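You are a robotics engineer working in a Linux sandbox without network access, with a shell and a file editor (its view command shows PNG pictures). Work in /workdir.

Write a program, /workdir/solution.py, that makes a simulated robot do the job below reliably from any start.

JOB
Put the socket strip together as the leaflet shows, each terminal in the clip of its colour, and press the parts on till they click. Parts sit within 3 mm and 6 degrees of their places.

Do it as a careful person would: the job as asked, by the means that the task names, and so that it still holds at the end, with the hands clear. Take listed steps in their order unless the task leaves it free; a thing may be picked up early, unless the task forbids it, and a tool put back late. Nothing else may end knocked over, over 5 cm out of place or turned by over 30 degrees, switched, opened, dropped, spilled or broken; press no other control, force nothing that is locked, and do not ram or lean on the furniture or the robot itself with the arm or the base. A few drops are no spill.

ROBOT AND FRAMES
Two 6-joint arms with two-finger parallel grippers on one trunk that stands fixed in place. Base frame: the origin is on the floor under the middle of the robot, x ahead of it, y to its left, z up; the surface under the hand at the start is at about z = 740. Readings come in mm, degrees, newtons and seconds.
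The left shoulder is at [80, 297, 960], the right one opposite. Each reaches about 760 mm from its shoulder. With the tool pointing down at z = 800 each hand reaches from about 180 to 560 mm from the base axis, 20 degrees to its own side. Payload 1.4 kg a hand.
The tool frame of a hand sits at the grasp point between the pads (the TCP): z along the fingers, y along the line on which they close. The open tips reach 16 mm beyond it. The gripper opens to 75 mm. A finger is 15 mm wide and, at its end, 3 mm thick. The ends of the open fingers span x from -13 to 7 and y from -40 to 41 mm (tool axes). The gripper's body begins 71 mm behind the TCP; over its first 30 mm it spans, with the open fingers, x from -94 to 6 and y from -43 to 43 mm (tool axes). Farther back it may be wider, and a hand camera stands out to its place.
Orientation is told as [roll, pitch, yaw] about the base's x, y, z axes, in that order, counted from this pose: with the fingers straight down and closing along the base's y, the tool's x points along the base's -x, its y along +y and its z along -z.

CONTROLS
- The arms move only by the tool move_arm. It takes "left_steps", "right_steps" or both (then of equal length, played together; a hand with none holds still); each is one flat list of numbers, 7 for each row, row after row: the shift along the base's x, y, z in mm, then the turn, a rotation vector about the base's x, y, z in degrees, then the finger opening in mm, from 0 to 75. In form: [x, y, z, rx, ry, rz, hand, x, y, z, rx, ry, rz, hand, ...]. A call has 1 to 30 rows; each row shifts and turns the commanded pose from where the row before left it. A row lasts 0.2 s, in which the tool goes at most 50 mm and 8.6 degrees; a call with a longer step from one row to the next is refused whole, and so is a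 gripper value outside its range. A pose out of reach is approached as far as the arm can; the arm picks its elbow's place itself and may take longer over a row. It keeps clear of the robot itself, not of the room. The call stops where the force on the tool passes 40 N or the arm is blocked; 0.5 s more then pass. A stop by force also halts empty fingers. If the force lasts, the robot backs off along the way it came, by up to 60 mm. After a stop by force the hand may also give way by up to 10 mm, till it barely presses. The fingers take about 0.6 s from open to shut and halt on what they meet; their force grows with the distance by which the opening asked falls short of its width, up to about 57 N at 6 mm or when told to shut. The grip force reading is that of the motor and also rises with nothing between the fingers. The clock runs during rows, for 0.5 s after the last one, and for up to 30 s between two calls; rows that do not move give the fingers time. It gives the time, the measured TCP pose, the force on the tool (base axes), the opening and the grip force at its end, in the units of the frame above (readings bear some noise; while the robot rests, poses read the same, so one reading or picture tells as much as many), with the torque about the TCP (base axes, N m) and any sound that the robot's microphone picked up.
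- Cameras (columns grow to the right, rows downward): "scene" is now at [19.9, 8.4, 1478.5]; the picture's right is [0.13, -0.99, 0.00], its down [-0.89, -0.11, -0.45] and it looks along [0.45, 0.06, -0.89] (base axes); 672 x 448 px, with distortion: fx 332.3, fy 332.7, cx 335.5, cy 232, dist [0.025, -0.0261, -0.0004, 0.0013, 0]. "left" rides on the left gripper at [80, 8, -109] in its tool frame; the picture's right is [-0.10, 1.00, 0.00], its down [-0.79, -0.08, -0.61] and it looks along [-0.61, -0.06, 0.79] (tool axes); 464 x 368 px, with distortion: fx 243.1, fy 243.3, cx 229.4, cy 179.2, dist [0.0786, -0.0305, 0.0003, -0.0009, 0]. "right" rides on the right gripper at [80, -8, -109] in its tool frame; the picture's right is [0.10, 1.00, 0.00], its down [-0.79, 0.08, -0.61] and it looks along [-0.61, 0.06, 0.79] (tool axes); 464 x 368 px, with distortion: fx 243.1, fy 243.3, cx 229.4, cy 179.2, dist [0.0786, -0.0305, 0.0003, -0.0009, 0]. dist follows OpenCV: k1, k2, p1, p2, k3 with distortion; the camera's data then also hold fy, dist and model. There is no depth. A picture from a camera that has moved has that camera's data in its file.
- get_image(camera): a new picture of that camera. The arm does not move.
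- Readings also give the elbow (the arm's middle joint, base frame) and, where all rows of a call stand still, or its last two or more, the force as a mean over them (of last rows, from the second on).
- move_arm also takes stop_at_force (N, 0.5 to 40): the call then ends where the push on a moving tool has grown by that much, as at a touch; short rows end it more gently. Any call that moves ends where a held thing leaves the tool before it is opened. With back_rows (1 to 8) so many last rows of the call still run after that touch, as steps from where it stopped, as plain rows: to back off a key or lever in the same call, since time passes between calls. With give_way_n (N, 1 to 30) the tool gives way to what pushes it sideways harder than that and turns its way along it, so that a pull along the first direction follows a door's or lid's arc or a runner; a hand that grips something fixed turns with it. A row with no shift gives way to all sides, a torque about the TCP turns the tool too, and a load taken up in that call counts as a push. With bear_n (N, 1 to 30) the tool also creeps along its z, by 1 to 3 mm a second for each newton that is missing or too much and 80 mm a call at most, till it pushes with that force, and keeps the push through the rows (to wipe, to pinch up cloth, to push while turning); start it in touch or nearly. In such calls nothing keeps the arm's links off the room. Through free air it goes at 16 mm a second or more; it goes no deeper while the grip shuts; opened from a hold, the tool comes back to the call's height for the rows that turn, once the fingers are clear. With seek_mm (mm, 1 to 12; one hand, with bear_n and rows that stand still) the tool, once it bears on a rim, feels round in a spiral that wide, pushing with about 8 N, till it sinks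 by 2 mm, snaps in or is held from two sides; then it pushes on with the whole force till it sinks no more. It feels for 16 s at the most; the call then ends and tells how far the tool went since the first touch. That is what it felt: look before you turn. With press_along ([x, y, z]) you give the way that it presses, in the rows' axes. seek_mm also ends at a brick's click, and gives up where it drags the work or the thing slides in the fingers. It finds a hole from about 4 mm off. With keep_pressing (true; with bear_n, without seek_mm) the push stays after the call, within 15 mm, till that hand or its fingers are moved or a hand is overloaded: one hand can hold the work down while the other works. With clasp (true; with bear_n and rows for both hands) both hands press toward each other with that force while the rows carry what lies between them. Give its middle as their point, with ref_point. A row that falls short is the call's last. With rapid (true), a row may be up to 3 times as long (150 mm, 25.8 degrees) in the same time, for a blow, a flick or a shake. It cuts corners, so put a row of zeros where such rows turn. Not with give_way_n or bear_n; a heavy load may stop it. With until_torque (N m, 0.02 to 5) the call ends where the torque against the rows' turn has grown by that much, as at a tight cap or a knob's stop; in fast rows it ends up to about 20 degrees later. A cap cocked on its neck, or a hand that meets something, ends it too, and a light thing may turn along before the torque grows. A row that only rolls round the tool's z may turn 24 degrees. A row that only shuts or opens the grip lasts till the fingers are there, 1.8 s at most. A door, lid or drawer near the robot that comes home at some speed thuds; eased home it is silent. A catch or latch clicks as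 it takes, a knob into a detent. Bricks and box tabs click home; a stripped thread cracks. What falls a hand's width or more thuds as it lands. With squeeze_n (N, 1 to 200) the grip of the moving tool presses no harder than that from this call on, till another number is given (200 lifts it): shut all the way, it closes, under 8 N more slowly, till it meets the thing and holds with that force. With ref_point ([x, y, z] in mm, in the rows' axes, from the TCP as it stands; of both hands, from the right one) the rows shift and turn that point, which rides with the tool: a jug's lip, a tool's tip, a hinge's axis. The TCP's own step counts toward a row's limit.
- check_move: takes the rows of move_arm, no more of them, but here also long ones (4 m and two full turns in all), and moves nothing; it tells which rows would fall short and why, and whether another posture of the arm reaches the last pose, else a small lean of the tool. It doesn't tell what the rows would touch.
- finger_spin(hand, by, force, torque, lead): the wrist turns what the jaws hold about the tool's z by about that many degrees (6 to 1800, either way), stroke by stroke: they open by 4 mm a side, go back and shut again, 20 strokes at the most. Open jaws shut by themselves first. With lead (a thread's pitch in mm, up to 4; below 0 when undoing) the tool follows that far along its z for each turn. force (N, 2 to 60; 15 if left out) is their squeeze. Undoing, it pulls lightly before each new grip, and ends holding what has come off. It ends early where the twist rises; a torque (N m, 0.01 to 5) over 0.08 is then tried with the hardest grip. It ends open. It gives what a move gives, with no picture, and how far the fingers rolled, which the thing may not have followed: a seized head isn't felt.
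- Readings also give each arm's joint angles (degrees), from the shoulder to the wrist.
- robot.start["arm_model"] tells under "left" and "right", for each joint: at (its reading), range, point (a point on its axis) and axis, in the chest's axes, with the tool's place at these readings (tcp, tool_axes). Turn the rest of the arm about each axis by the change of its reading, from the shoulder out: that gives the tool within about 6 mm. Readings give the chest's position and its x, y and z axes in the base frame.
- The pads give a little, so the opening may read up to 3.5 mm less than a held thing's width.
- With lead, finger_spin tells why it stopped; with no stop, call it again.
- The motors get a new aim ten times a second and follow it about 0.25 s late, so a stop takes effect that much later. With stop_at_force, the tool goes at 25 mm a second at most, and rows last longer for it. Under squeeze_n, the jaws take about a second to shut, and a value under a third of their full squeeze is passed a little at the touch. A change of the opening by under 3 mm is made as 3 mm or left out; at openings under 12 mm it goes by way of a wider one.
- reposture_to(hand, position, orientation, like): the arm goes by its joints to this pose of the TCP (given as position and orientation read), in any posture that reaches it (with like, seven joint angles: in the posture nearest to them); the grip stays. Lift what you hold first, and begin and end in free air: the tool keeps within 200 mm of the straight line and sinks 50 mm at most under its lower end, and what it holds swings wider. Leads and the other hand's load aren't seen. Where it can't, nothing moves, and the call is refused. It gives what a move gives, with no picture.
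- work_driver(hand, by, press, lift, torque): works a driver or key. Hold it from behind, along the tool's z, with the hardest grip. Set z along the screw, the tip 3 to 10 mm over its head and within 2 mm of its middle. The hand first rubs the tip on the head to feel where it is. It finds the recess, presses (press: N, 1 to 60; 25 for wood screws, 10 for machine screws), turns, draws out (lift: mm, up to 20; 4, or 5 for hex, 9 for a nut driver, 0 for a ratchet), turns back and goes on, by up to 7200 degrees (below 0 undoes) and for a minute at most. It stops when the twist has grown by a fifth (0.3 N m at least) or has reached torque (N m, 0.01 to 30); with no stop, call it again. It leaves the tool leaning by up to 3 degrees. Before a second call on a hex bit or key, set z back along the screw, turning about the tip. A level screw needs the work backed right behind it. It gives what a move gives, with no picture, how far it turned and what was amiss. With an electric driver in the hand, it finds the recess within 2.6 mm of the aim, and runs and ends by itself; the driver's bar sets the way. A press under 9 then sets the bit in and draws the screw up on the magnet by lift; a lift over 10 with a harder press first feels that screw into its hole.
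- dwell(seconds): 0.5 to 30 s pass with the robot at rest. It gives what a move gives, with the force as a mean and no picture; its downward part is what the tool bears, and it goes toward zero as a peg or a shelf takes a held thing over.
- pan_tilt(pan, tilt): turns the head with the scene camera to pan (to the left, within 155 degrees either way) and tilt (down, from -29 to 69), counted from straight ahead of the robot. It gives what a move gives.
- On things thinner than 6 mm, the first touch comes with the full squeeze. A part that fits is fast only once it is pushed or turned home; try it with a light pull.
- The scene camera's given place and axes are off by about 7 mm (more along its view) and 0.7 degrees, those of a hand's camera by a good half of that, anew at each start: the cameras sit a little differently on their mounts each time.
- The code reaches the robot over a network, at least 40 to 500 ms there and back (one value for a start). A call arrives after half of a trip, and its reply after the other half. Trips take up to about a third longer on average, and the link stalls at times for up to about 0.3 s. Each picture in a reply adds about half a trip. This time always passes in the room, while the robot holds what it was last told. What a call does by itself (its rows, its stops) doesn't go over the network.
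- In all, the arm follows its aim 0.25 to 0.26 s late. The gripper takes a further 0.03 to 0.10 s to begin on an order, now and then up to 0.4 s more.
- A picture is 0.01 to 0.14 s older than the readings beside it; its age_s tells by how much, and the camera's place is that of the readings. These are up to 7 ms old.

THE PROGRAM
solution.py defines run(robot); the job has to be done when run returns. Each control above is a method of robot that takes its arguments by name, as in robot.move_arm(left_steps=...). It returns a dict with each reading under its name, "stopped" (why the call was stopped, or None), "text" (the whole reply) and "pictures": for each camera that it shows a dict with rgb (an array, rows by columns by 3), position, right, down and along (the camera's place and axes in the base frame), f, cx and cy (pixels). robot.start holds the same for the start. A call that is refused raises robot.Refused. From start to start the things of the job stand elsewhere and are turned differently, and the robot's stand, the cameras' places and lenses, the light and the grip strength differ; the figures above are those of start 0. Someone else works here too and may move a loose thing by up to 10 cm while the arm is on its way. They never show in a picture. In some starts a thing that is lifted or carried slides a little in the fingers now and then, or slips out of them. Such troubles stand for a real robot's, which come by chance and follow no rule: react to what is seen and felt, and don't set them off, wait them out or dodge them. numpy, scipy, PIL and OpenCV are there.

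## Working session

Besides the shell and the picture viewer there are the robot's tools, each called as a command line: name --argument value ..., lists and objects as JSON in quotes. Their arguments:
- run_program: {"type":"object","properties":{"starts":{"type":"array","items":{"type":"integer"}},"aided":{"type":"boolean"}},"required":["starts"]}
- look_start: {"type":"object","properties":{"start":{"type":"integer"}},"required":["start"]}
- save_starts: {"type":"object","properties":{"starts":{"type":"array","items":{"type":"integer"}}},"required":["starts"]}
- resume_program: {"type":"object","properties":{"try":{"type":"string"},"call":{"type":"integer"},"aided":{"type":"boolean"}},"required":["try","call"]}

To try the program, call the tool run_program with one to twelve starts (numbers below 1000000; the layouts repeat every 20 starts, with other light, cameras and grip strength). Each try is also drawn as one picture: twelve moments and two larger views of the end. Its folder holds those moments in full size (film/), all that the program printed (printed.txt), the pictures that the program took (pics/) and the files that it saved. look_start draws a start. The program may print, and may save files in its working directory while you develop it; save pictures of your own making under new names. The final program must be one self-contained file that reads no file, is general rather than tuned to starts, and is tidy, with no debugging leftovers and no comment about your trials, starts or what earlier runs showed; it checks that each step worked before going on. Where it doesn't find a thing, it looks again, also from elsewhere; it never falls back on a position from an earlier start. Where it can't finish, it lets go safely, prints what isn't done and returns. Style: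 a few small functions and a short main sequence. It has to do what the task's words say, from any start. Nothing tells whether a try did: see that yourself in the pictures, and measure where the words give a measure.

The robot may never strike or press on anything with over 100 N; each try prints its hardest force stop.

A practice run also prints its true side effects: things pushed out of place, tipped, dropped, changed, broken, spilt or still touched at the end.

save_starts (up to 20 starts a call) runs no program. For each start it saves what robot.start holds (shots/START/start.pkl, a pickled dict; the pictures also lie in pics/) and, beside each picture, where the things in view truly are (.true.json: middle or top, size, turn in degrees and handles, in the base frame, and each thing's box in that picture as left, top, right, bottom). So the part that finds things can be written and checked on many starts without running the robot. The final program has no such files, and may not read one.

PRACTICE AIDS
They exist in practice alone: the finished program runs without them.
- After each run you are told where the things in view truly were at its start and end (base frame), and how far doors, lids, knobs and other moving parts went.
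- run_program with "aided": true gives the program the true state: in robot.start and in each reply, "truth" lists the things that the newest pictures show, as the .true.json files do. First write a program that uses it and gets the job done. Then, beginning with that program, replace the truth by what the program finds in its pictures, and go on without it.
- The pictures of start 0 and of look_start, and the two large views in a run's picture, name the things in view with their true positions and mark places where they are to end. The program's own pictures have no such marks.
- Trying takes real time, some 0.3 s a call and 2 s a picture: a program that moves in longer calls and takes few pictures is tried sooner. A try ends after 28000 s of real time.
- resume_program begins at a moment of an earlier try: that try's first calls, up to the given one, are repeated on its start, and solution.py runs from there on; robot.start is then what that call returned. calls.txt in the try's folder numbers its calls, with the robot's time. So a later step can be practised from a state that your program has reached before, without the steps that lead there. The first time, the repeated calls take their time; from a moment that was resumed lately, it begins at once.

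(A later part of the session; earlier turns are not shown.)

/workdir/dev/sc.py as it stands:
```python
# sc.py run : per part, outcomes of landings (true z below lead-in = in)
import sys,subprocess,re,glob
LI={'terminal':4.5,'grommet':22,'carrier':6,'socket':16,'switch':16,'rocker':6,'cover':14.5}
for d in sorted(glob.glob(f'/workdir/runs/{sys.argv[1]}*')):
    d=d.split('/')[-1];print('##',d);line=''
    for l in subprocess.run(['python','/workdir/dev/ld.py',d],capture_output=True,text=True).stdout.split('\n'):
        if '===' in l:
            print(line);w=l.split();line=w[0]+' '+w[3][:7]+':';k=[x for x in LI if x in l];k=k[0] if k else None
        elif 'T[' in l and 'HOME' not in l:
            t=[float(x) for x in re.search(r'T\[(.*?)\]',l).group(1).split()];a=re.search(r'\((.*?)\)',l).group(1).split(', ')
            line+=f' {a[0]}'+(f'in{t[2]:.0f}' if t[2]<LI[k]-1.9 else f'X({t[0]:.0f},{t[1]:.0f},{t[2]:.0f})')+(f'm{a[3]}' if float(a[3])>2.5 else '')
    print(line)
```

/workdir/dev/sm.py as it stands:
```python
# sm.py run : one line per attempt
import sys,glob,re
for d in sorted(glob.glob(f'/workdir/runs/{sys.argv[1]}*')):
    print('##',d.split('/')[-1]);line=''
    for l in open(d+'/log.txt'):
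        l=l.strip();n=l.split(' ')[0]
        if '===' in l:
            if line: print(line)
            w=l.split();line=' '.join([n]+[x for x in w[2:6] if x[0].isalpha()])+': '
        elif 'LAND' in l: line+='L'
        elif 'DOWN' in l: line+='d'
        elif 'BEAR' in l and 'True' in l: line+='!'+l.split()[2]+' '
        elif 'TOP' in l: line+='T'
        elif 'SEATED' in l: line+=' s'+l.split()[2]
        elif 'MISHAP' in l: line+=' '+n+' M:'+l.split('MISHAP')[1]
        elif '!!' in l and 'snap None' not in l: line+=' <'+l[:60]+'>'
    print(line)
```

run_program --starts '[4,6]' --aided true

```text
start 4: the program ran to its end; ended at 1777 s after 850 calls; force stops 0; side effects: none; picture: runs/028_start4/film.png
truly, at the start (base frame, mm): socket housing middle [459.0, 174.0, 759.0], turned -64.0 degrees; cable grommet middle [441.0, 511.0, 756.0], turned -84.0 degrees; cable grommet middle [449.0, 422.0, 756.0], turned -84.0 degrees; brown terminal middle [382.0, 390.0, 752.0], turned -84.0 degrees; green terminal middle [368.0, 529.0, 752.0], turned -84.0 degrees; blue terminal middle [375.0, 460.0, 752.0], turned -84.0 degrees; carrier frame middle [549.0, 477.0, 751.0], turned -84.0 degrees; socket module middle [456.0, -52.0, 759.0], turned -90.0 degrees; socket module middle [455.0, -212.0, 759.0], turned -90.0 degrees; switch module middle [455.0, -132.0, 757.0], turned -90.0 degrees; switch rocker middle [375.0, -92.0, 750.0], turned -90.0 degrees; switch rocker middle [375.0, -172.0, 750.0], turned -90.0 degrees; cover frame middle [550.0, -133.0, 750.0], turned -90.0 degrees; green terminal tray middle [475.0, 469.0, 746.0], turned -84.0 degrees; green module tray middle [475.0, -132.0, 746.0], turned -90.0 degrees;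 spray rose middle [640.0, -455.0, 754.0], turned -90.0 degrees
truly, at the end (base frame, mm): socket housing middle [511.0, 118.0, 759.0], turned -75.0 degrees; cable grommet middle [535.0, 27.0, 766.0], turned -75.0 degrees; carrier frame middle [511.0, 118.0, 779.0], turned 105.0 degrees; socket module middle [497.0, 170.0, 785.0], turned -76.0 degrees; socket module middle [525.0, 66.0, 785.0], turned -75.0 degrees; switch rocker middle [508.0, 129.0, 797.0], turned -76.0 degrees; switch rocker middle [514.0, 106.0, 797.0], turned -75.0 degrees; cover frame middle [511.0, 118.0, 792.0], turned -75.0 degrees; green terminal tray middle [475.0, 469.0, 746.0], turned -84.0 degrees; spray rose middle [640.0, -455.0, 754.0], turned -90.0 degrees; swirl ring middle [640.0, -530.0, 754.0], turned -90.0 degrees; new cartridge middle [635.0, -610.0, 764.0], turned -90.0 degrees
grommet: it does not go in
carrier: the carrier is not where it was
the socket strip is together

start 6: the program ran to its end; ended at 1343 s after 676 calls; force stops 0; side effects: none; picture: runs/028_start6/film.png
truly, at the start (base frame, mm): socket housing middle [475.0, -51.0, 759.0], turned -76.0 degrees; cable grommet middle [476.0, 291.0, 756.0], turned -94.0 degrees; cable grommet middle [470.0, 201.0, 756.0], turned -94.0 degrees; brown terminal middle [398.0, 181.0, 752.0], turned -94.0 degrees; green terminal middle [408.0, 321.0, 752.0], turned -94.0 degrees; blue terminal middle [403.0, 251.0, 752.0], turned -94.0 degrees; carrier frame middle [578.0, 239.0, 751.0], turned -94.0 degrees; socket module middle [462.0, -248.0, 759.0], turned -84.0 degrees; socket module middle [479.0, -407.0, 759.0], turned -84.0 degrees; switch module middle [471.0, -327.0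, 757.0], turned -84.0 degrees; switch rocker middle [387.0, -296.0, 750.0], turned -84.0 degrees; switch rocker middle [396.0, -376.0, 750.0], turned -84.0 degrees; cover frame middle [565.0, -317.0, 750.0], turned -84.0 degrees; green module tray middle [490.0, -325.0, 746.0], turned -84.0 degrees; green terminal tray middle [503.0, 244.0, 746.0], turned -94.0 degrees
truly, at the end (base frame, mm): socket housing middle [418.0, -26.0, 759.0], turned -90.0 degrees; cable grommet middle [417.0, -120.0, 766.0], turned -90.0 degrees; brown terminal middle [418.0, 24.0, 753.0], turned -90.0 degrees; green terminal middle [418.0, -26.0, 753.0], turned -91.0 degrees; blue terminal middle [418.0, -76.0, 753.0], turned -91.0 degrees; carrier frame middle [418.0, -26.0, 779.0], turned -90.0 degrees; socket module middle [418.0, 28.0, 785.0], turned -91.0 degrees; socket module middle [418.0, -80.0, 785.0], turned 89.0 degrees; switch module middle [418.0, -26.0, 784.0], turned -90.0 degrees; switch rocker middle [418.0, -38.0, 797.0], turned -92.0 degrees; switch rocker middle [418.0, -14.0, 797.0], turned -91.0 degrees; cover frame middle [418.0, -26.0, 792.0], turned -91.0 degrees; green module tray middle [491.0, -325.0, 746.0], turned -84.0 degrees; green terminal tray middle [503.0, 244.0, 746.0], turned -94.0 degrees
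the socket strip is together
```

```bash
cd /workdir; python dev/sm.py 028; python dev/sc.py 028 | tr -d "'"; grep -h "WIDER\|served" runs/028*/log.txt | cut -c1-120
```

```text
## 028_start4
[4] fit brown terminal left: LLd!15  s0.85
[45] fit green terminal left: LLd!15  s0.85
[80] fit blue terminal left: LLLd!10  s0.85
[122] fit grommet left: LLLLLLLLLLLLLLLLLL [276] M: grommet it does not go in
[286] fit grommet left: LLLLLd s0.71
[344] fit grommet left: LLLLLLLd s0.91
[423] move carrier left:  [427] M: carrier the carrier is not where it was
[431] fit carrier left: LLd!20  s0.87
[477] fit socket left: LLd!15  s0.96
[514] move socket right: 
[533] fit socket left: LLd!15  s0.96
[578] move switch right: 
[593] fit switch left: LLd!15 T s0.74
[640] fit rocker left: LLLLLd!15  s0.69
[703] move rocker right: 
[720] fit rocker left: LLLLLd!15  s0.90
[785] move cover right: 
[802] fit cover left: LLLd!20  s0.97
## 028_start6
[4] move housing right: 
[23] fit brown terminal left: LLLd!15  s0.85
[74] fit green terminal left: LLLd!15  s0.85
[121] fit blue terminal left: LLLd!15  s0.85
[168] fit grommet left: LLLLLd s0.82
[226] fit grommet left: LLLLLd s0.92
[288] move carrier left: 
[301] fit carrier left: LLd!25  s0.91
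[347] fit socket right: LLd!15  s0.95
[386] fit socket right: LLd!15  s0.94
[421] fit switch right: LLd!15 T s0.67
[462] fit rocker right: LLLLLd!15  s0.80
[521] fit rocker right: LLLLLLLd!15  s0.81
[598] move cover right: 
[611] fit cover right: LLLdLd!20  s0.97
## 028_start4

[4] brown: 00d1.5in1m3.1 01d1.5in1m2.7
[45] green: 00d1.5in1 01d1.5in1m2.7
[80] blue: 00d1.5in1m3.0 01d1.5X(0,5,5)m2.7 00d2.5in1
[122] grommet: 00d1.5X(-1,-4,23)m4.5 01d1.5in13 00d2.5X(-2,-1,24)m5.9 10d1.5X(2,0,24) 01d0.5X(-2,5,23)m3.8 11d1.5X(4,6,24) 00d1.5X(-3,-1,24)m3.1 01d2.5X(-3,4,23)m5.0 00d1.5X(-4,-4,24)m5.8 10d0.5X(4,-0,24) 01d1.5X(0,4,22) 11d1.5X(4,6,24) 00d2.5X(-3,1,24)m5.6 01d1.5X(-1,1,22) 00d0.5X(-0,-2,22)m3.0 10d1.5X(4,1,24) 01d1.5X(0,5,22) 11d2.5X(3,6,24)
[286] grommet: 00d1.5in11 01d1.5in14 00d2.5X(-3,-4,24)m4.0 10d1.5X(2,-1,24) 01d0.5in15
[344] grommet: 00d1.5in9m2.9 01d1.5in14 00d2.5in12 01d0.5X(2,5,24) 11d1.5X(-0,2,22) 00d1.5X(-2,-2,24)m4.8 01d2.5in13
[423] carrier:
[431] carrier: 00d1.5in1m6.4 01d1.5in1m3.8
[477] socket: 00d1.5in8 01d1.5in8
[514] socket:
[533] socket: 01d1.5in14 10d1.5in8
[578] switch:
[593] switch: 00d1.5in6 01d1.5in8
[640] rocker: 00d1.5in1m4.3 01d1.5X(1,1,5) 00d2.5X(1,-2,6)m6.3 10d1.5in1m4.4 01d0.5in1
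[703] rocker:
[720] rocker: 00d1.5X(2,-0,6) 00d2.5X(2,2,6) 10d1.5in1 00d1.5X(1,6,6) 00d1.5in1
[785] cover:
[802] cover: 00d1.5X(0,1,14) 01d1.5X(2,3,17) 00d2.5in4m2.9
## 028_start6

[4] housing:
[23] brown: 00d1.5in1m2.8 01d1.5X(0,3,4)m2.8 00d2.5in1m3.2
[74] green: 00d1.5in1m3.0 01d1.5X(-1,2,5)m2.9 00d2.5in1m3.1
[121] blue: 00d1.5in1m3.3 01d1.5X(-0,3,5)m3.0 00d2.5in1
[168] grommet: 00d1.5in15 01d1.5in14 00d2.5in14 10d1.5X(2,0,24) 01d0.5in15
[226] grommet: 00d1.5X(-1,-3,22)m3.8 01d1.5X(4,4,24) 00d2.5in12 01d0.5X(2,1,24) 00d1.5in12
[288] carrier:
[301] carrier: 00d1.5in1 01d1.5in0
[347] socket: 00d1.5in5 01d1.5in12
[386] socket: 00d1.5in6 01d1.5in9
[421] switch: 00d1.5X(-1,1,15) 01d1.5in13
[462] rocker: 00d1.5X(4,8,6) 01d1.5in1m2.6 00d2.5in1 10d1.5X(6,7,6)m3.0 01d0.5in4
[521] rocker: 00d1.5in1 01d1.5in4 00d2.5in1 10d1.5in1 01d0.5X(-1,-3,6) 11d1.5X(-1,-2,6) 00d1.5in2
[598] cover:
[611] cover: 00d1.5in4 01d1.5X(-2,2,17) 00d2.5X(1,1,14) 10d1.5in9m3.3
[4] served 2 2
[4] served 2 3
[517] WIDER (2, 1, 4) [0.75 0.17] [0.76 0.67]
[631] WIDER (10, 4, 0.2) [0.65 0.96] [0.78 0.96]
```

```bash
cd /workdir && wc -l src/* && cat src/a_geometry.py src/b_shapes.py
```

```text
   93 src/a_geometry.py
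   99 src/b_shapes.py
  207 src/c_vision.py
   79 src/d_find.py
  171 src/e_arm.py
  101 src/f_look.py
  168 src/g_work.py
  171 src/h_main.py
 1089 total
"""Assembles the socket strip.

Every part is a model of boxes that is fitted to the edges in the pictures. The
fits also correct the arms' readings, so each grasp and each insertion is aimed by sight.
Lengths are in mm, angles in degrees, poses are 4 x 4 matrices.
"""
import itertools
from contextlib import suppress

import cv2
import numpy as np
from numpy.linalg import inv, norm
from scipy.signal import fftconvolve
from scipy.spatial.transform import Rotation


class Mishap(Exception):
    """A step did not work; the robot looks again and starts that step anew."""


class TooFar(Mishap):
    """A pose is out of the arm's reach."""


class Turned(Mishap):
    """A part lies at another angle than the plan took for granted."""


# ---------------------------------------------------------------- poses

DOWN = np.diag([-1.0, 1.0, -1.0, 1.0])


def pose(vector):
    """The pose of a shift followed by a rotation vector."""
    T = np.eye(4)
    T[:3, :3] = cv2.Rodrigues(np.radians(np.array(vector[3:], float)))[0]
    T[:3, 3] = vector[:3]
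    return T


def flat(x=0, y=0, z=0, yaw=0):
    return pose([x, y, z, 0, 0, yaw])


def raised(T, height):
    return flat(z=height) @ T


def at_height(T, height):
    return raised(T, height - T[2, 3])


def hand_pose(place, lean):
    """The tool at a place, its fingers leaning forward along the place's x."""
    return place @ pose([0, 0, 0, 0, -lean, 0]) @ DOWN


def turn_of(T):
    return Rotation.from_matrix(T[:3, :3]).as_rotvec(degrees=True)


def yaw_of(T):
    return np.degrees(np.arctan2(-T[0, 1], T[1, 1]))


def wrap(angle, period=360):
    return (angle + period / 2) % period - period / 2


def step(start, end):
    """The shift and the turn, in the base's axes, that lead from one pose to another."""
    return np.r_[end[:3, 3] - start[:3, 3], turn_of(end @ inv(start))]


def apply(T, points):
    return points @ T[:3, :3].T + T[:3, 3]


def unit(vectors):
    return vectors / (norm(vectors, axis=-1, keepdims=True) + 1e-9)


def pose_from_angles(position, angles):
    T = flat(*position)
    T[:3, :3] = Rotation.from_euler('xyz', angles, degrees=True).as_matrix()
    return T @ DOWN


def angles_of(T):
    return Rotation.from_matrix((T @ DOWN)[:3, :3]).as_euler('xyz', degrees=True)


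# ---------------------------------------------------------------- the parts' shapes
# A shape's x runs along the strip, and its origin is the middle of its underside.

WHITE, BLACK, GREY, SHADED = (240, 237, 230), (35, 35, 38), (110, 112, 128), (110, 106, 100)
RED, ORANGE = (190, 45, 40), (240, 140, 50)
BROWN, GREEN, BLUE = (130, 75, 45), (75, 135, 50), (60, 95, 175)
TABLE, TRAY = (110, 108, 105), (78, 110, 92)
CLIPS = {BROWN: -50, GREEN: 0, BLUE: 50}
TABLE_TOP, TRAY_FLOOR = 740, 744


class Shape:
    """Coloured boxes, with points along their edges."""

    def __init__(self, boxes):
        self.boxes = np.array(boxes, np.float32).reshape(-1, 3, 3)
        points, along = [], []
        for (low, high, _), axis, u, v in itertools.product(self.boxes, range(3), (0, 1), (0, 1)):
            count = max(1, int(round((high - low)[axis] ** 0.8 / 1.3)))
            for t in (np.arange(count) + 0.5) / count:
                points.append(low + np.roll([t, u, v], axis) * (high - low))
                along.append(np.eye(3)[axis])
        self.points, self.along = np.array(points), np.array(along)
        self.size = self.boxes[:, 1].max(0) - self.boxes[:, 0].min(0)


def box(x, y, length, width, bottom, top, colour):
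    return [[(x - length / 2, y - width / 2, bottom), (x + length / 2, y + width / 2, top), colour]]


def pair(x, y, *rest):
    return box(x, y, *rest) + box(-x, -y, *rest)


def housing_boxes():
    boxes = box(0, 0, 184, 53, 0, 3, SHADED) + pair(0, 28, 190, 3, 0, 38, WHITE) + pair(93.5, 0, 3, 18, 0, 16, WHITE)
    boxes += pair(93.5, 17.75, 3, 17.5, 0, 38, WHITE) + pair(93.5, -17.75, 3, 17.5, 0, 38, WHITE)
    for colour, x in CLIPS.items():
        dim = 0.7 * np.array(colour)
        boxes += box(x, 0, 18.8, 28.8, 0, 3.3, dim)
        for side in (-1, 1):
            boxes += box(x, side * 15.35, 22.6, 1.9, 3, 8.5, dim) + box(x + side * 10.35, 0, 1.9, 28.8, 3, 8.5, dim)
    return boxes


def ladder(window, bottom, top, colour):
    """A frame with three square windows."""
    rail, end = 29.5 - window / 2, 41 - window / 2
    return (pair(0, 29.5 - rail / 2, 190, rail, bottom, top, colour)
            + pair(27, 0, 54 - window, window, bottom, top, colour)
            + pair(95 - end / 2, 0, end, window, bottom, top, colour))


class Kind:
    """A kind of thing: its shape, how it is held and where it goes."""

    def __init__(self, name, boxes, hold, seats=(), height=0, lead_in=0, tilt=(4, 4), push=20, turn=0, bar=0):
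        self.name, self.shape = name, Shape(boxes)
        self.hold, self.turn, self.bar = hold, turn, bar    # the pads' height, their turn, a frame's crossbar
        self.seats = [flat(x, 0, height) for x in seats]
        self.lead_in = lead_in        # how far above its seat it lands when it misses
        self.tilt = np.array(tilt)    # its slant along and across the strip as it lands; below 0 if it goes over a peg
        self.push = push              # the most newtons that it is pressed with while it is held


HOUSING = Kind('housing', housing_boxes(), 28)
TERMINALS = [Kind(name + ' terminal', box(0, 0, 18, 28, 0, 16.3, colour), 14.5, [CLIPS[colour]], 4, 4.5, (7, 4.5))
             for name, colour in (('brown', BROWN), ('green', GREEN), ('blue', BLUE))]
GROMMET = Kind('grommet', box(0, 0, 4, 17.2, 3, 24, BLACK) + pair(4, 0, 4, 26, 1.8, 24, BLACK),
               18, [-93.5, 93.5], 14, 22, (-8, 7), push=10, turn=90)
CARRIER = Kind('carrier', ladder(44, 6, 14, GREY) + pair(0, 24.6, 168, 3, 0, 6, GREY),
               16, [0], 32, 6, (1, 4), push=25, bar=10)
SOCKET = Kind('socket', box(0, 0, 43.2, 43.2, 0, 16, BLACK) + box(0, 0, 48, 48, 16, 30, WHITE), 25, [-54, 54], 30, 16)
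SWITCH = Kind('switch', box(0, 0, 43.2, 43.2, 0, 16, BLACK) + box(0, 0, 48, 48, 16, 21, BLACK)
              + pair(12, 0, 8, 20, 21, 27, ORANGE), 23, [0], 30, 16, push=10)
ROCKER = Kind('rocker', box(0, 0, 22.2, 46.5, 0.35, 11.55, RED), 11, [-12, 12], 51, 6, (-9, -5))
COVER = Kind('cover', ladder(49, 0, 12, WHITE), 11, [0], 46, 14.5, (-3, -4), push=25, bar=5)
LEAFLET = TERMINALS + [GROMMET, CARRIER, SOCKET, SWITCH, ROCKER, COVER]

PIN_HOLES = np.array([[(x, y, 17.7) for x in (-10.5, -9.5, -8.5, 8.5, 9.5, 10.5)] for y in (-1, 0, 1)])

# The housing as it looks once the carrier shades its inside.
CLOSED = Shape(box(0, 0, 190, 59, 0, 38, WHITE) + pair(93.5, 0, 12, 26, 14, 38, BLACK)
               + ladder(44, 38, 46, GREY) + box(0, 0, 153, 45, 38, 45.5, BLACK))


class Thing:
    def __init__(self, kind, place=None):
        self.kind, self.shape, self.pose = kind, kind.shape, place

    def ground(self):
        return TRAY if self.pose[2, 3] > TABLE_TOP + 2 else TABLE

    def add(self, kind, seat):
        boxes = kind.shape.boxes.copy()
        boxes[:, :2] += seat[:3, 3]
        self.shape = CLOSED if kind is CARRIER else Shape(np.vstack([self.shape.boxes, boxes]))
```

```bash
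cd /workdir && cat src/g_work.py
```

```text
# ---------------------------------------------------------------- taking, putting and inserting

# How a part is landed in one try after another: the ways that it slides, and how far it is pressed.
LANDINGS = list(zip([(1, 1), (1, -1), (1, 1), (-1, 1), (1, -1), (-1, -1)] * 3, [1.5, 1.5, 2.5, 1.5, 0.5] * 4))

# The stages of a landing: shift along and across the strip, height, slant along and across, and rows to get there.
SCOOP = np.array([(-4, -4, 17, 1, 1, 0), (-4, -4, 8, 1, 1, 0), (-4, -4, 0, 1, 1, 3), (5, -4, 0, 1, 1, 5),
                  (2, 5, 0, 1, 1, 5), (3, 5, -2, 0, 0, 11), (0.5, 0.5, -5.5, 0, 0, 3)])
STRADDLE = np.array([(-3.5, -4, 17, 1, 0, 0), (-3.5, -4, 9, 1, 0, 0), (-3.5, -4, 2, 1, 0, 3), (4, -4, 2, 1, 0, 5),
                     (0, -4, 0, 0, 1, 8), (0, 5, -1, 0, 1, 5), (0, 5, -3, 0, 0, 8), (0, 0.5, -5.5, 0, 0, 3)])


def grasps(kind, crosswise=False):
    """The tool's poses in a thing's frame, each with the width between the pads.

    A crosswise grasp serves only to move the thing; it takes a frame by a crossbar.
    """
    turn = kind.turn + 90 * crosswise
    bars = (-27, 27) if crosswise and kind.bar else (0,)
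    width = kind.bar if crosswise and kind.bar else kind.shape.size[1 - turn // 90 % 2]
    for lean, x, half in itertools.product((15, 25, 35) if crosswise else (15, 20, 25), bars, (0, 180)):
        yield hand_pose(flat(x, 0, kind.hold, turn + half), lean) @ flat(z=-10), width


def stretch(arm, goal):
    """How awkward it is for the arm to work at a pose; infinite where it is too far."""
    joints = arm.solve(at_height(goal, max(goal[2, 3], TRAVEL)), margin=7)
    if joints is None or joints[2] < STRAIGHT + 27:
        return np.inf
    return (max(0, STRAIGHT + 55 - joints[2]) + abs(angles_of(goal)[1])) / 10


def carry(arm, place, clearance):
    """Carries the held thing to above a place, its underside so high over the table."""
    arm.travel(at_height(place, TABLE_TOP + clearance) @ inv(arm.in_hand))


def close_on(arm, thing, width):
    arm.grip(0)
    log('closed', arm.width(), width)
    if not width - 4 < arm.width() < width + 2:
        arm.grip(width + 8)
        raise Mishap('the grasp missed')
    arm.held = thing


def pick(arm, thing, grasp, width):
    arm.opening = min(width + 24, WIDE)
    arm.travel(at_height(thing.pose @ grasp, TRAVEL))
    sight(arm, thing)
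    arm.opening = min(width + 15, WIDE)
    arm.go(raised(thing.pose @ grasp, 24), 12)
    watch(arm, thing, 2, 2)
    for _ in range(6):
        arm.go(thing.pose @ grasp, 6)
        watch(arm, thing, 1.5, 1.5)
        error = step(arm.pose(), thing.pose @ grasp)
        log('grasp err', error)
        if norm(error[:2]) < 2.8 and abs(error[2]) < 1.2:
            break
    close_on(arm, thing, width)
    seen = inv(arm.pose()) @ thing.pose
    arm.in_hand = pose([0, 0, 0, 0, turn_of(seen @ grasp)[1], 0]) @ inv(grasp)
    arm.in_hand[[0, 2], 3] = seen[[0, 2], 3]


def release(arm):
    arm.held = None
    arm.grip(arm.width() + 6)
    arm.go(raised(arm.pose(), 25), 8)


def put(arm, place, clearance):
    """Sets the held thing down."""
    carry(arm, place, clearance)
    arm.go(raised(place, 12) @ inv(arm.in_hand), 12)
    arm.go(raised(place, -2) @ inv(arm.in_hand), 3, touch=True)
    arm.held.pose = place
    release(arm)


def miss(arm, strip, seat):
    """How far the held part is from its seat, in the strip's axes."""
    return step(seat, inv(strip.pose) @ arm.pose() @ arm.in_hand)


def land(arm, strip, seat, flips, depth):
    """Brings the held part down aslant, so that one corner dips in, slides it to the walls and rights it."""
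    kind = arm.held.kind
    way = np.sign(seat[:2, 3] - apply(inv(strip.pose), arm.pivots[0])[:2]) * flips
    if kind is ROCKER:
        way[0] = -np.sign(seat[0, 3])

    def tool_at(stage):
        tilt = (stage[3:5] * way * kind.tilt)[::-1] * [-1, 1]
        shift = pose([*(stage[:2] * way), kind.lead_in + stage[2] - depth, *tilt, 0])
        return strip.pose @ flat(*seat[:3, 3]) @ shift @ flat(yaw=yaw_of(seat)) @ inv(arm.in_hand)

    stages = STRADDLE if kind is GROMMET else SCOOP
    arm.go(tool_at(stages[0]), 8)
    watch(arm, strip, 4, 1.5, 0.4)
    before = strip.pose
    arm.go(tool_at(stages[1]), 3)
    log('STAGE', miss(arm, strip, seat)[:5] * [*way, 1, -way[1], way[0]] - [0, 0, kind.lead_in, 0, 0])
    paths = [[tool_at(stage) for stage in np.linspace(start, end, int(end[5]) + 1)[1:]] for start, end in zip(stages[1:], stages[2:])]
    if any(arm.solve(T) is None for T in sum(paths, [])):
        raise TooFar('far')
    for a, b in ((0, 2), (2, len(paths) - 2), (len(paths) - 2, 9)):
        arm.follow(sum(paths[a:b], []), touch=True)
        log('STAGE', miss(arm, strip, seat)[:5] * [*way, 1, -way[1], way[0]] - [0, 0, kind.lead_in, 0, 0])
    look(arm, strip, 3, 1.5)
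    log('LAND', kind.name, (f'{flips[0] < 0:d}{flips[1] < 0:d}d{depth}', *way.astype(int).tolist(), round(float(norm(step(before, strip.pose)[:2])), 1)), miss(arm, strip, seat), arm.reply[arm.side + '_wrist_force'])
    return miss(arm, strip, seat)[2] < kind.lead_in - 1.8


def press_top(arm, strip, seat):
    """Lets go of a part that is all but home and presses on its top; takes it again unless it clicks."""
    part, holding, width = arm.held, arm.pose(), arm.width()
    release(arm)
    tips = holding @ flat(-6, 0, -15)
    tips[:3, 3] += apply(strip.pose @ seat, [0, 0, part.kind.hold]) - holding[:3, 3]
    arm.opening = width - 7
    arm.go(raised(tips, 16), 5)
    arm.follow([raised(tips, height) for height in range(12, -5, -4)], touch=True)
    arm.press(max(part.kind.push, 20))
    log('TOP', arm.clicked)
    arm.go(raised(holding, 25), 8)
    if not arm.clicked:
        arm.grip(width + 8)
        arm.go(holding, 5)
        close_on(arm, part, width)


def push_home(arm, strip, seat):
    """Pushes the held part down, and tells whether it went home."""
    kind, start = arm.held.kind, arm.pose()
    arm.follow([raised(start, -z) for z in np.arange(3, max(miss(arm, strip, seat)[2], 1) + 3, 3)], touch=True)
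    log('DOWN', miss(arm, strip, seat), arm.reply[arm.side + '_wrist_force'])
    arm.press(kind.push)
    look(arm, strip, 2, 1, 0.5)
    log('HOME', miss(arm, strip, seat))
    nearly = miss(arm, strip, seat)[2] < min(3.5, kind.lead_in - 1.8)
    if nearly and not arm.clicked and kind is not GROMMET:
        press_top(arm, strip, seat)
    return nearly if kind is GROMMET else arm.clicked


def insert(arm, strip, seat, clearance):
    """Puts the held part on its seat; each time it lands on the rim, it is aimed better."""
    kind, arm.clicked = arm.held.kind, False
    carry(arm, strip.pose @ seat, clearance)
    watch(arm, strip, 8, 4, 0.7)
    for count, (flips, depth) in enumerate(LANDINGS):
        with suppress(TooFar):
            if land(arm, strip, seat, flips, depth) and count >= TRIALS(kind) and push_home(arm, strip, seat):
                break
        arm.go(raised(arm.pose(), max(kind.lead_in + 9 - miss(arm, strip, seat)[2], 1)), 6, touch=True)
    else:
        raise Mishap('it does not go in')
    if arm.held:
        release(arm)
    arm.go(at_height(arm.pose(), max(TRAVEL, arm.pose()[2, 3])), 15)
    seated = look(arm, strip, 3, 1.5, 0.5, seated=Thing(kind, flat(*seat[:3, 3])))[1]
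    log('SEATED', seated)
    if not arm.clicked and seated <= FITS:
        raise Mishap('it did not stay in its place')
```

```bash
cd /workdir && cat src/e_arm.py src/h_main.py; cat dev/build.sh dev/x5.py dev/x7.py
```

```text
# ---------------------------------------------------------------- the arms

JOINTS = [0, 1, 3, 4, 5, 6]
STIFFNESS = np.radians([80, 80, 80, 10, 10, 10])          # N m per degree
FRICTION = np.array([0.22, 1.35, 0.7, 0.6, 0.63, 0.56])   # how far a joint trails its aim
BACKLASH = np.array([0.19, 0, 0, 0.05, 0.1, 0.05])        # how far a link trails its motor
STILL = np.array([0.04, 0.05, 0.04, 0.08, 0.08, 0.15])    # smaller turns are not worth making
STRAIGHT = 14                                             # the elbow's reading when the arm is stretched
WIDE, TRAVEL = 75, 845                                    # the widest opening; a height clear of all parts


class Arm:
    """An arm that is aimed in true poses: it allows for friction, backlash and its readings' errors."""

    def __init__(self, robot, side):
        self.robot, self.side, self.reply = robot, side, robot.start
        model, chest = robot.start['arm_model'][side], np.array(robot.start['chest position'])
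        self.axes = unit(np.array(model['axis'])[JOINTS])
        self.pivots = np.array(model['point'])[JOINTS] + chest
        self.zero, self.limits = np.array(model['at'])[JOINTS], np.array(model['range'])[JOINTS]
        self.tool = self.pose_read()
        self.mount = inv(self.tool) @ Picture(robot.start['pictures'][side]).pose
        self.motors = self.links = self.aim = self.seen_at = self.zero
        self.origin, self.bias, self.bias_cov = np.eye(4), np.zeros(6), np.diag([1, 2.5, 2.5, 3, 2, 2.0]) ** 2
        self.friction, self.way = FRICTION, np.zeros(6)
        self.opening, self.held, self.in_hand = WIDE, None, None
        self.calibrated = self.parked = self.clicked = False

    def pose_read(self):
        return pose_from_angles(self.reply[self.side + '_position'], self.reply[self.side + '_orientation'])

    def width(self):
        return self.reply[self.side + '_gripper_width']

    def force(self):
        return norm(self.reply[self.side + '_wrist_force'])

    def forward(self, joints):
        """The tool's pose, and its shift and turn per degree of each joint."""
        T, axes, pivots = np.eye(4), [], []
        for axis, pivot, angle in zip(self.axes, self.pivots, joints - self.zero):
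            axes.append(T[:3, :3] @ axis)
            pivots.append(apply(T, pivot))
            turn = pose([0, 0, 0, *(axis * angle)])
            turn[:3, 3] = pivot - apply(turn, pivot)
            T = T @ turn
        T = T @ self.tool
        return T, np.hstack([np.radians(np.cross(axes, T[:3, 3] - pivots)), axes]).T

    def pose(self, correction=0):
        return self.origin @ self.forward(self.links + self.bias + correction)[0]

    def heading(self, place):
        return np.degrees(np.arctan2(*(place[:2] - self.pivots[0, :2])[::-1]))

    def solve(self, goal, margin=0):
        """The joint angles for a true pose, or None where it is out of reach."""
        goal = inv(self.origin) @ goal
        outward = self.heading(goal[:3, 3])
        joints = np.array([outward, 30, 70, 75, 90, wrap(angles_of(goal)[2] - outward)])
        joints[[0, 5]] *= np.sign(self.axes[[0, 5], 2])
        for _ in range(14):
            T, slopes = self.forward(joints)
            error = step(T, goal)
            if norm(error) < 0.005:
                joints = joints - self.bias
                inside = (joints > self.limits[:, 0] + margin) & (joints < self.limits[:, 1] - margin)
                return joints if inside.all() and joints[2] > STRAIGHT + 8 else None
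            move = np.linalg.solve(slopes, error)
            joints = joints + move / max(1, abs(move).max() / 25)
        return None

    def trail(self, joints):
        """How far each joint trails its aim; the shoulder's friction grows with the reach."""
        reach = np.degrees(abs(self.forward(joints)[1][2, 1]))
        return self.friction * [1, 0.25 + reach / 580, 1, 1, 1, 1]

    def send(self, aims, rest=2):
        """Leads the commanded joint angles through the aims and takes the new readings."""
        rows, poses = [], [self.forward(aim)[0] for aim in [self.aim] + aims]
        for row in map(step, poses, poses[1:]):
            count = int(max(norm(row[:3]) / 49, norm(row[3:]) / 8.5)) + 1
            rows += [row / count] * count
        rows += [np.zeros(6)] * rest
        self.aim, self.parked, width = aims[-1] if aims else self.aim, False, self.width()
        for first in range(0, len(rows), 30):
            numbers = [float(number) for row in rows[first:first + 30] for number in (*row, self.opening)]
            self.reply = self.robot.move_arm(**{self.side + '_steps': numbers})
            sound = str(self.reply.get('heard'))
            self.clicked = sound.rfind('snap') > sound.rfind('pop') or self.clicked and 'pop' not in sound
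            log('!!', self.reply.get('heard'), self.reply['stopped']) if self.reply.get('heard') or self.reply['stopped'] else 0
            if self.reply['stopped']:
                break
        coarse = np.array(self.reply[self.side + '_joint angles'])[JOINTS]
        T, slopes = self.forward(coarse)
        self.motors = coarse + np.clip(np.linalg.solve(slopes, step(T, self.pose_read())), -0.3, 0.3)
        self.links = np.clip(self.links, self.motors - BACKLASH, self.motors + BACKLASH)
        if self.reply['stopped'] or abs(self.aim - self.motors)[1:3].max() > 4 and self.force() < 8:
            log('!! resync', self.aim - self.motors)
            self.aim = self.motors    # the robot has given up its aim
        if self.held and self.width() < width - 3:
            self.held = None
            raise Mishap('it slipped out of the fingers')

    def follow(self, poses, touch=False):
        """Moves the tool through true poses, first taking up each joint's friction where it turns round."""
        links, way, aims = self.links, self.way, [self.aim]
        for target in map(self.solve, poses):
            if target is None:
                raise TooFar('it is out of reach')
            moves = abs(target - links) > STILL
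            way = np.where(moves, np.sign(target - links), way)
            lead = way * (self.trail(target) + BACKLASH)
            if len(aims) == 1 and (way != self.way).any():
                aims.append(np.where(moves, links + lead, aims[-1]))
            aims.append(np.where(moves, target + lead, aims[-1]))
            links = np.where(moves, target, links)
        self.way = way
        self.send(aims[1:])
        lagged(self, aims, self.friction, touch, links)
        if not touch:
            if self.reply['stopped']:
                raise Mishap('the arm was stopped on its way')
            error = (self.aim - self.motors - way * self.trail(links)) * (aims[-1] != aims[0])
            self.aim = self.aim - 0.3 * error
            self.friction = np.clip(self.friction + 0.06 * error * way, 0.6 * FRICTION, 1.4 * FRICTION)

    def go(self, goal, pace=35, touch=False):
        """Moves straight to the goal, at so many mm a row; the wrist turns the way that its range allows."""
        ends = np.array([np.r_[T[:3, 3], angles_of(T)] for T in (self.pose(), goal)])
        for end in ends:
            end[5] = self.heading(end) + wrap(end[5] - self.heading(end))
        way = ends[1] - ends[0]
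        count = int(max(norm(way[:3]) / pace, norm(way[3:]) / 7.5)) + 1
        self.follow([pose_from_angles(at[:3], at[3:]) for at in np.linspace(*ends, count + 1)[1:]], touch)

    def travel(self, goal):
        """Rises, crosses over at the goal's height and arrives there."""
        if goal[2, 3] > self.pose()[2, 3] + 5:
            self.go(at_height(self.pose(), min(goal[2, 3], TRAVEL)), 15)
        self.go(goal)

    def park(self):
        """Leaves the bench to the other arm and to the scene camera."""
        if not self.parked:
            self.travel(hand_pose(flat(240, 470 * np.sign(self.pivots[0, 1]), 950), 0))
            self.parked = True

    def bear(self, force):
        """Bears straight down on what the tool touches, with about so many newtons."""
        lead = -force * np.degrees(self.forward(self.links + self.bias)[1][2]) / 1000 / STIFFNESS
        self.way = np.sign(lead) * (abs(lead) > 1)
        self.send(list(np.linspace(self.aim, self.motors + lead + self.way * self.trail(self.links), 4)[1:]))

    def press(self, limit):
        """Bears down harder and harder till something clicks or the limit is reached, and then lets up."""
        for force in range(10, limit + 1, 5):
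            if not self.clicked:
                self.bear(force)
                log('BEAR', force, self.reply[self.side + '_wrist_force'], self.clicked)
        self.send([])
        self.bear(0)

    def grip(self, opening):
        self.opening = min(opening, WIDE)
        self.send([], rest=5)

    def picture(self):
        return Picture(self.robot.get_image(camera=self.side)['pictures'][self.side])


# ---------------------------------------------------------------- the job

class Bench:
    """What the robot knows of the bench, and which arm does what."""

    def __init__(self, robot):
        self.robot, self.arms = robot, [Arm(robot, side) for side in ('left', 'right')]
        self.strip = Thing(HOUSING)
        self.loose = [Thing(kind) for kind in LEAFLET for _ in kind.seats]
        self.view = self.trays = self.gap = None
        self.outdated = True

    def survey(self, pan):
        """Finds the trays, the housing and the loose parts with the scene camera."""
        for arm in self.arms:
            arm.park()
        self.robot.pan_tilt(pan=pan, tilt=60)
        picture = Picture(self.robot.get_image(camera='scene')['pictures']['scene'])
        view = self.view = TopView(picture, picture.pose, (450, 60), (300, 700))
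        trays = view.trays()
        if len(trays) < 2:
            raise Mishap('the trays are not in sight')
        self.trays = trays[0] | trays[1]
        self.gap = view.inside(cv2.findNonZero(self.trays.astype(np.uint8))) & ~self.trays
        zones = [(trays[0], TRAY), (trays[1], TRAY), (grown(self.gap | self.trays, 40) & ~self.trays, TABLE)]
        open_cells = view.shown.copy()
        for thing in [self.strip] + self.loose[::-1]:
            first, last = (-180, 180) if thing is self.strip else (-135, -45) if thing.kind is SOCKET else (-180, 0)
            yaws = range(first, last, 6 if thing.shape.size[0] > 100 else 15)
            finds = [view.search(thing.shape, ground, yaws, zone & open_cells)
                     for zone, ground in zones[2 * (thing is self.strip):]]
            likeness, place = max(finds, key=lambda find: find[0])
            thing.pose = place if likeness > 0.45 else None
            log('survey', thing.kind.name, likeness, place[:3, 3], yaw_of(place))
            if thing.pose is not None:
                open_cells &= ~view.under(thing, 12)
        if self.strip.pose is None:
            raise Mishap('the housing is not in sight')

    def found(self, kind=None):
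        return [part for part in self.loose if part.pose is not None and kind in (None, part.kind)]

    def clearance(self):
        return max(self.strip.shape.size[2], 38) + 22

    def use(self, arm):
        for other in self.arms:
            if other is not arm:
                other.park()
        if not arm.calibrated:
            calibrate(arm, [part for part in self.found() if part.kind.bar] + [self.strip])

    def spots(self, thing):
        """Flat, free places for a thing whose length lies along the base's y."""
        blocked = ~grown(self.trays | self.gap, 5 if thing is self.strip else 28)
        blocked |= grown(self.trays, 6) & grown(~self.trays, 10)
        for other in self.found() + [self.strip]:
            blocked |= self.view.under(other, 4) & (other is not thing)
        free = ~grown(blocked, thing.shape.size[1] / 2 + 22, thing.shape.size[0] / 2 + 12)
        free &= ~self.trays | (thing is not self.strip)
        points = np.where(self.trays[..., None], self.view.points + [0, 0, TRAY_FLOOR - TABLE_TOP], self.view.points)
        return [flat(*point, -90) for point in points[::3, ::3][free[::3, ::3]]]

    def plan(self, kind, start, ends, crosswise=(False,)):
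        """The easiest way for one arm to take a thing from its place to one of the ends, or None."""
        plans = []
        for arm, across in itertools.product(self.arms, crosswise):
            for grasp, width in grasps(kind, across):
                taking = stretch(arm, start @ grasp) + across
                if taking < np.inf and width < WIDE - 8:
                    plans += [(taking + stretch(arm, end @ grasp) + abs(turn_of(end @ inv(start))[2]) // 120 * 3,
                               arm, grasp, width, end) for end in ends]
        return min((plan for plan in plans if plan[0] < np.inf), key=lambda plan: plan[0], default=None)

    def insertion(self, kind, start, seat):
        return self.plan(kind, start, [self.strip.pose @ seat @ flat(yaw=half) for half in (0, 180)])

    def move(self, thing, spots, suits):
        """Moves a thing to the first of the spots that suits and is in reach, and tells whether it did."""
        for spot in spots[:300:3]:
            halves = (0,) if thing is self.strip else (0, 180)
            plan = suits(spot) and self.plan(thing.kind, thing.pose, [spot @ flat(yaw=h) for h in halves], (False, True))
            if plan:
                _, arm, grasp, width, end = plan
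                log('=== move', thing.kind.name, arm.side, plan[0], thing.pose[:2, 3], end[:2, 3], angles_of(thing.pose @ grasp))
                self.use(arm)
                pick(arm, thing, grasp, width)
                put(arm, end, self.clearance())
                return True
        return False

    def farthest(self, place, arms):
        return max(norm(place[:2, 3] - arm.pivots[0, :2]) for arm in arms)

    def reached(self, place, arm):
        """The kinds of parts that an arm can put on a housing at this place."""
        return [kind for kind in LEAFLET if all(
            any(stretch(arm, place @ seat @ grasp) < np.inf for grasp, _ in grasps(kind)) for seat in kind.seats)]

    def bring_housing(self):
        """Moves the housing nearer where that lets the arms put on the parts of their own trays."""
        def served(place):
            left, right = (self.reached(place, arm) for arm in self.arms)
            return (set(left + right) == set(LEAFLET)) + (GROMMET in left) + (SOCKET in right)

        now = served(self.strip.pose)
        half = flat(yaw=180 * (yaw_of(self.strip.pose) > 0))
        spots = sorted((spot @ half for spot in self.spots(self.strip)), key=lambda s: self.farthest(s, self.arms))
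        log('served', now, served(spots[0]) if spots else None)
        if now < 3:
            self.move(self.strip, spots[:4], lambda spot: served(spot) > now)

    def relay(self, part, seat):
        """Moves a part to where the arm that reaches its seat can take it."""
        arms = [min(self.arms, key=lambda arm: self.farthest(place, [arm])) for place in (part.pose, self.strip.pose @ seat)]
        spots = sorted(self.spots(part), key=lambda spot: max(self.farthest(spot, arms), 380)
                       + 0.1 * norm(step(spot, part.pose)[:2]))
        if not self.move(part, spots, lambda spot: self.insertion(part.kind, spot, seat)):
            raise Mishap('no arm can bring it to its place')

    def fit(self, kind, seat):
        """Puts a part of a kind on its seat."""
        def plans():
            return [(plan, part) for part in self.found(kind) if (plan := self.insertion(kind, part.pose, seat))]

        if not self.found(kind):
            raise Mishap('it is not in sight')
        if not plans():
            self.relay(min(self.found(kind), key=lambda part: norm(step(part.pose, self.strip.pose)[:2])), seat)
        (cost, arm, grasp, width, end), part = min(plans(), key=lambda item: item[0][0])
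        log('=== fit', kind.name, arm.side, cost, angles_of(part.pose @ grasp), angles_of(end @ grasp))
        seat = inv(self.strip.pose) @ end
        self.use(arm)
        pick(arm, part, grasp, width)
        insert(arm, self.strip, seat, self.clearance())
        self.loose.remove(part)
        self.strip.add(kind, seat)

    def let_go(self):
        """Puts back what a hand still holds."""
        for arm in self.arms:
            if arm.held:
                put(arm, arm.held.pose, self.clearance())

    def attempt(self, name, action, *arguments):
        """Does a step, and after a mishap looks at the bench anew and does it again."""
        for pan in (5, 5, 5, 20, -10, 5):
            try:
                if self.outdated:
                    self.let_go()
                    self.survey(pan)
                self.outdated = False
                action(*arguments)
                return True
            except (Mishap, self.robot.Refused) as mishap:
                self.outdated = not isinstance(mishap, Turned)
                print(f'{name}: {mishap}')
                log('MISHAP', name, mishap)
        return False


def run(robot):
    bench = Bench(robot)
    steps = [('housing', bench.bring_housing)]
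    steps += [(kind.name, bench.fit, kind, seat) for kind in LEAFLET for seat in kind.seats]
    while steps and bench.attempt(*steps[0]):
        steps.pop(0)
    bench.attempt('hands', bench.let_go)
    for arm in bench.arms:
        arm.park()
    print('not done: ' + ', '.join(name for name, *_ in steps) if steps else 'the socket strip is together')
#!/bin/bash
cd /workdir; cat src/[a-y]_*.py dev/dbg.py > solution.py
if [ -n "$2" ]; then python -c "
import zlib,base64,sys
print('BLOB =',base64.b64encode(zlib.compress(open('$2','rb').read())))" >> solution.py; fi
cat dev/$1 >> solution.py; python -c "import solution"
_attempt = Bench.attempt
def attempt(self, name, action, *a):
    checkpoint(str(12 - len(self.loose)), self)
    return _attempt(self, name, action, *a)
Bench.attempt = attempt
if 'BLOB' in globals():
    def run(robot):
        bench = restore(BLOB)
        steps = [(kind.name, bench.fit, kind, seat) for kind in LEAFLET for seat in kind.seats][12 - len(bench.loose):]
        while steps and bench.attempt(*steps[0]):
            steps.pop(0)
        bench.let_go()
        for arm in bench.arms: arm.park()
        print('left', len(steps))
run = harness(run)
def TRIALS(kind): return 4 if kind in (GROMMET, ROCKER) else 1
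_attempt = Bench.attempt
def attempt(self, name, action, *a):
    checkpoint(str(12 - len(self.loose)), self)
    return _attempt(self, name, action, *a)
Bench.attempt = attempt
if 'BLOB' in globals():
    def run(robot):
        bench = restore(BLOB)
        steps = [(kind.name, bench.fit, kind, seat) for kind in LEAFLET for seat in kind.seats][12 - len(bench.loose):]
        while steps and bench.attempt(*steps[0]):
            steps.pop(0)
        bench.let_go()
        for arm in bench.arms: arm.park()
        print('left', len(steps))
run = harness(run)
```

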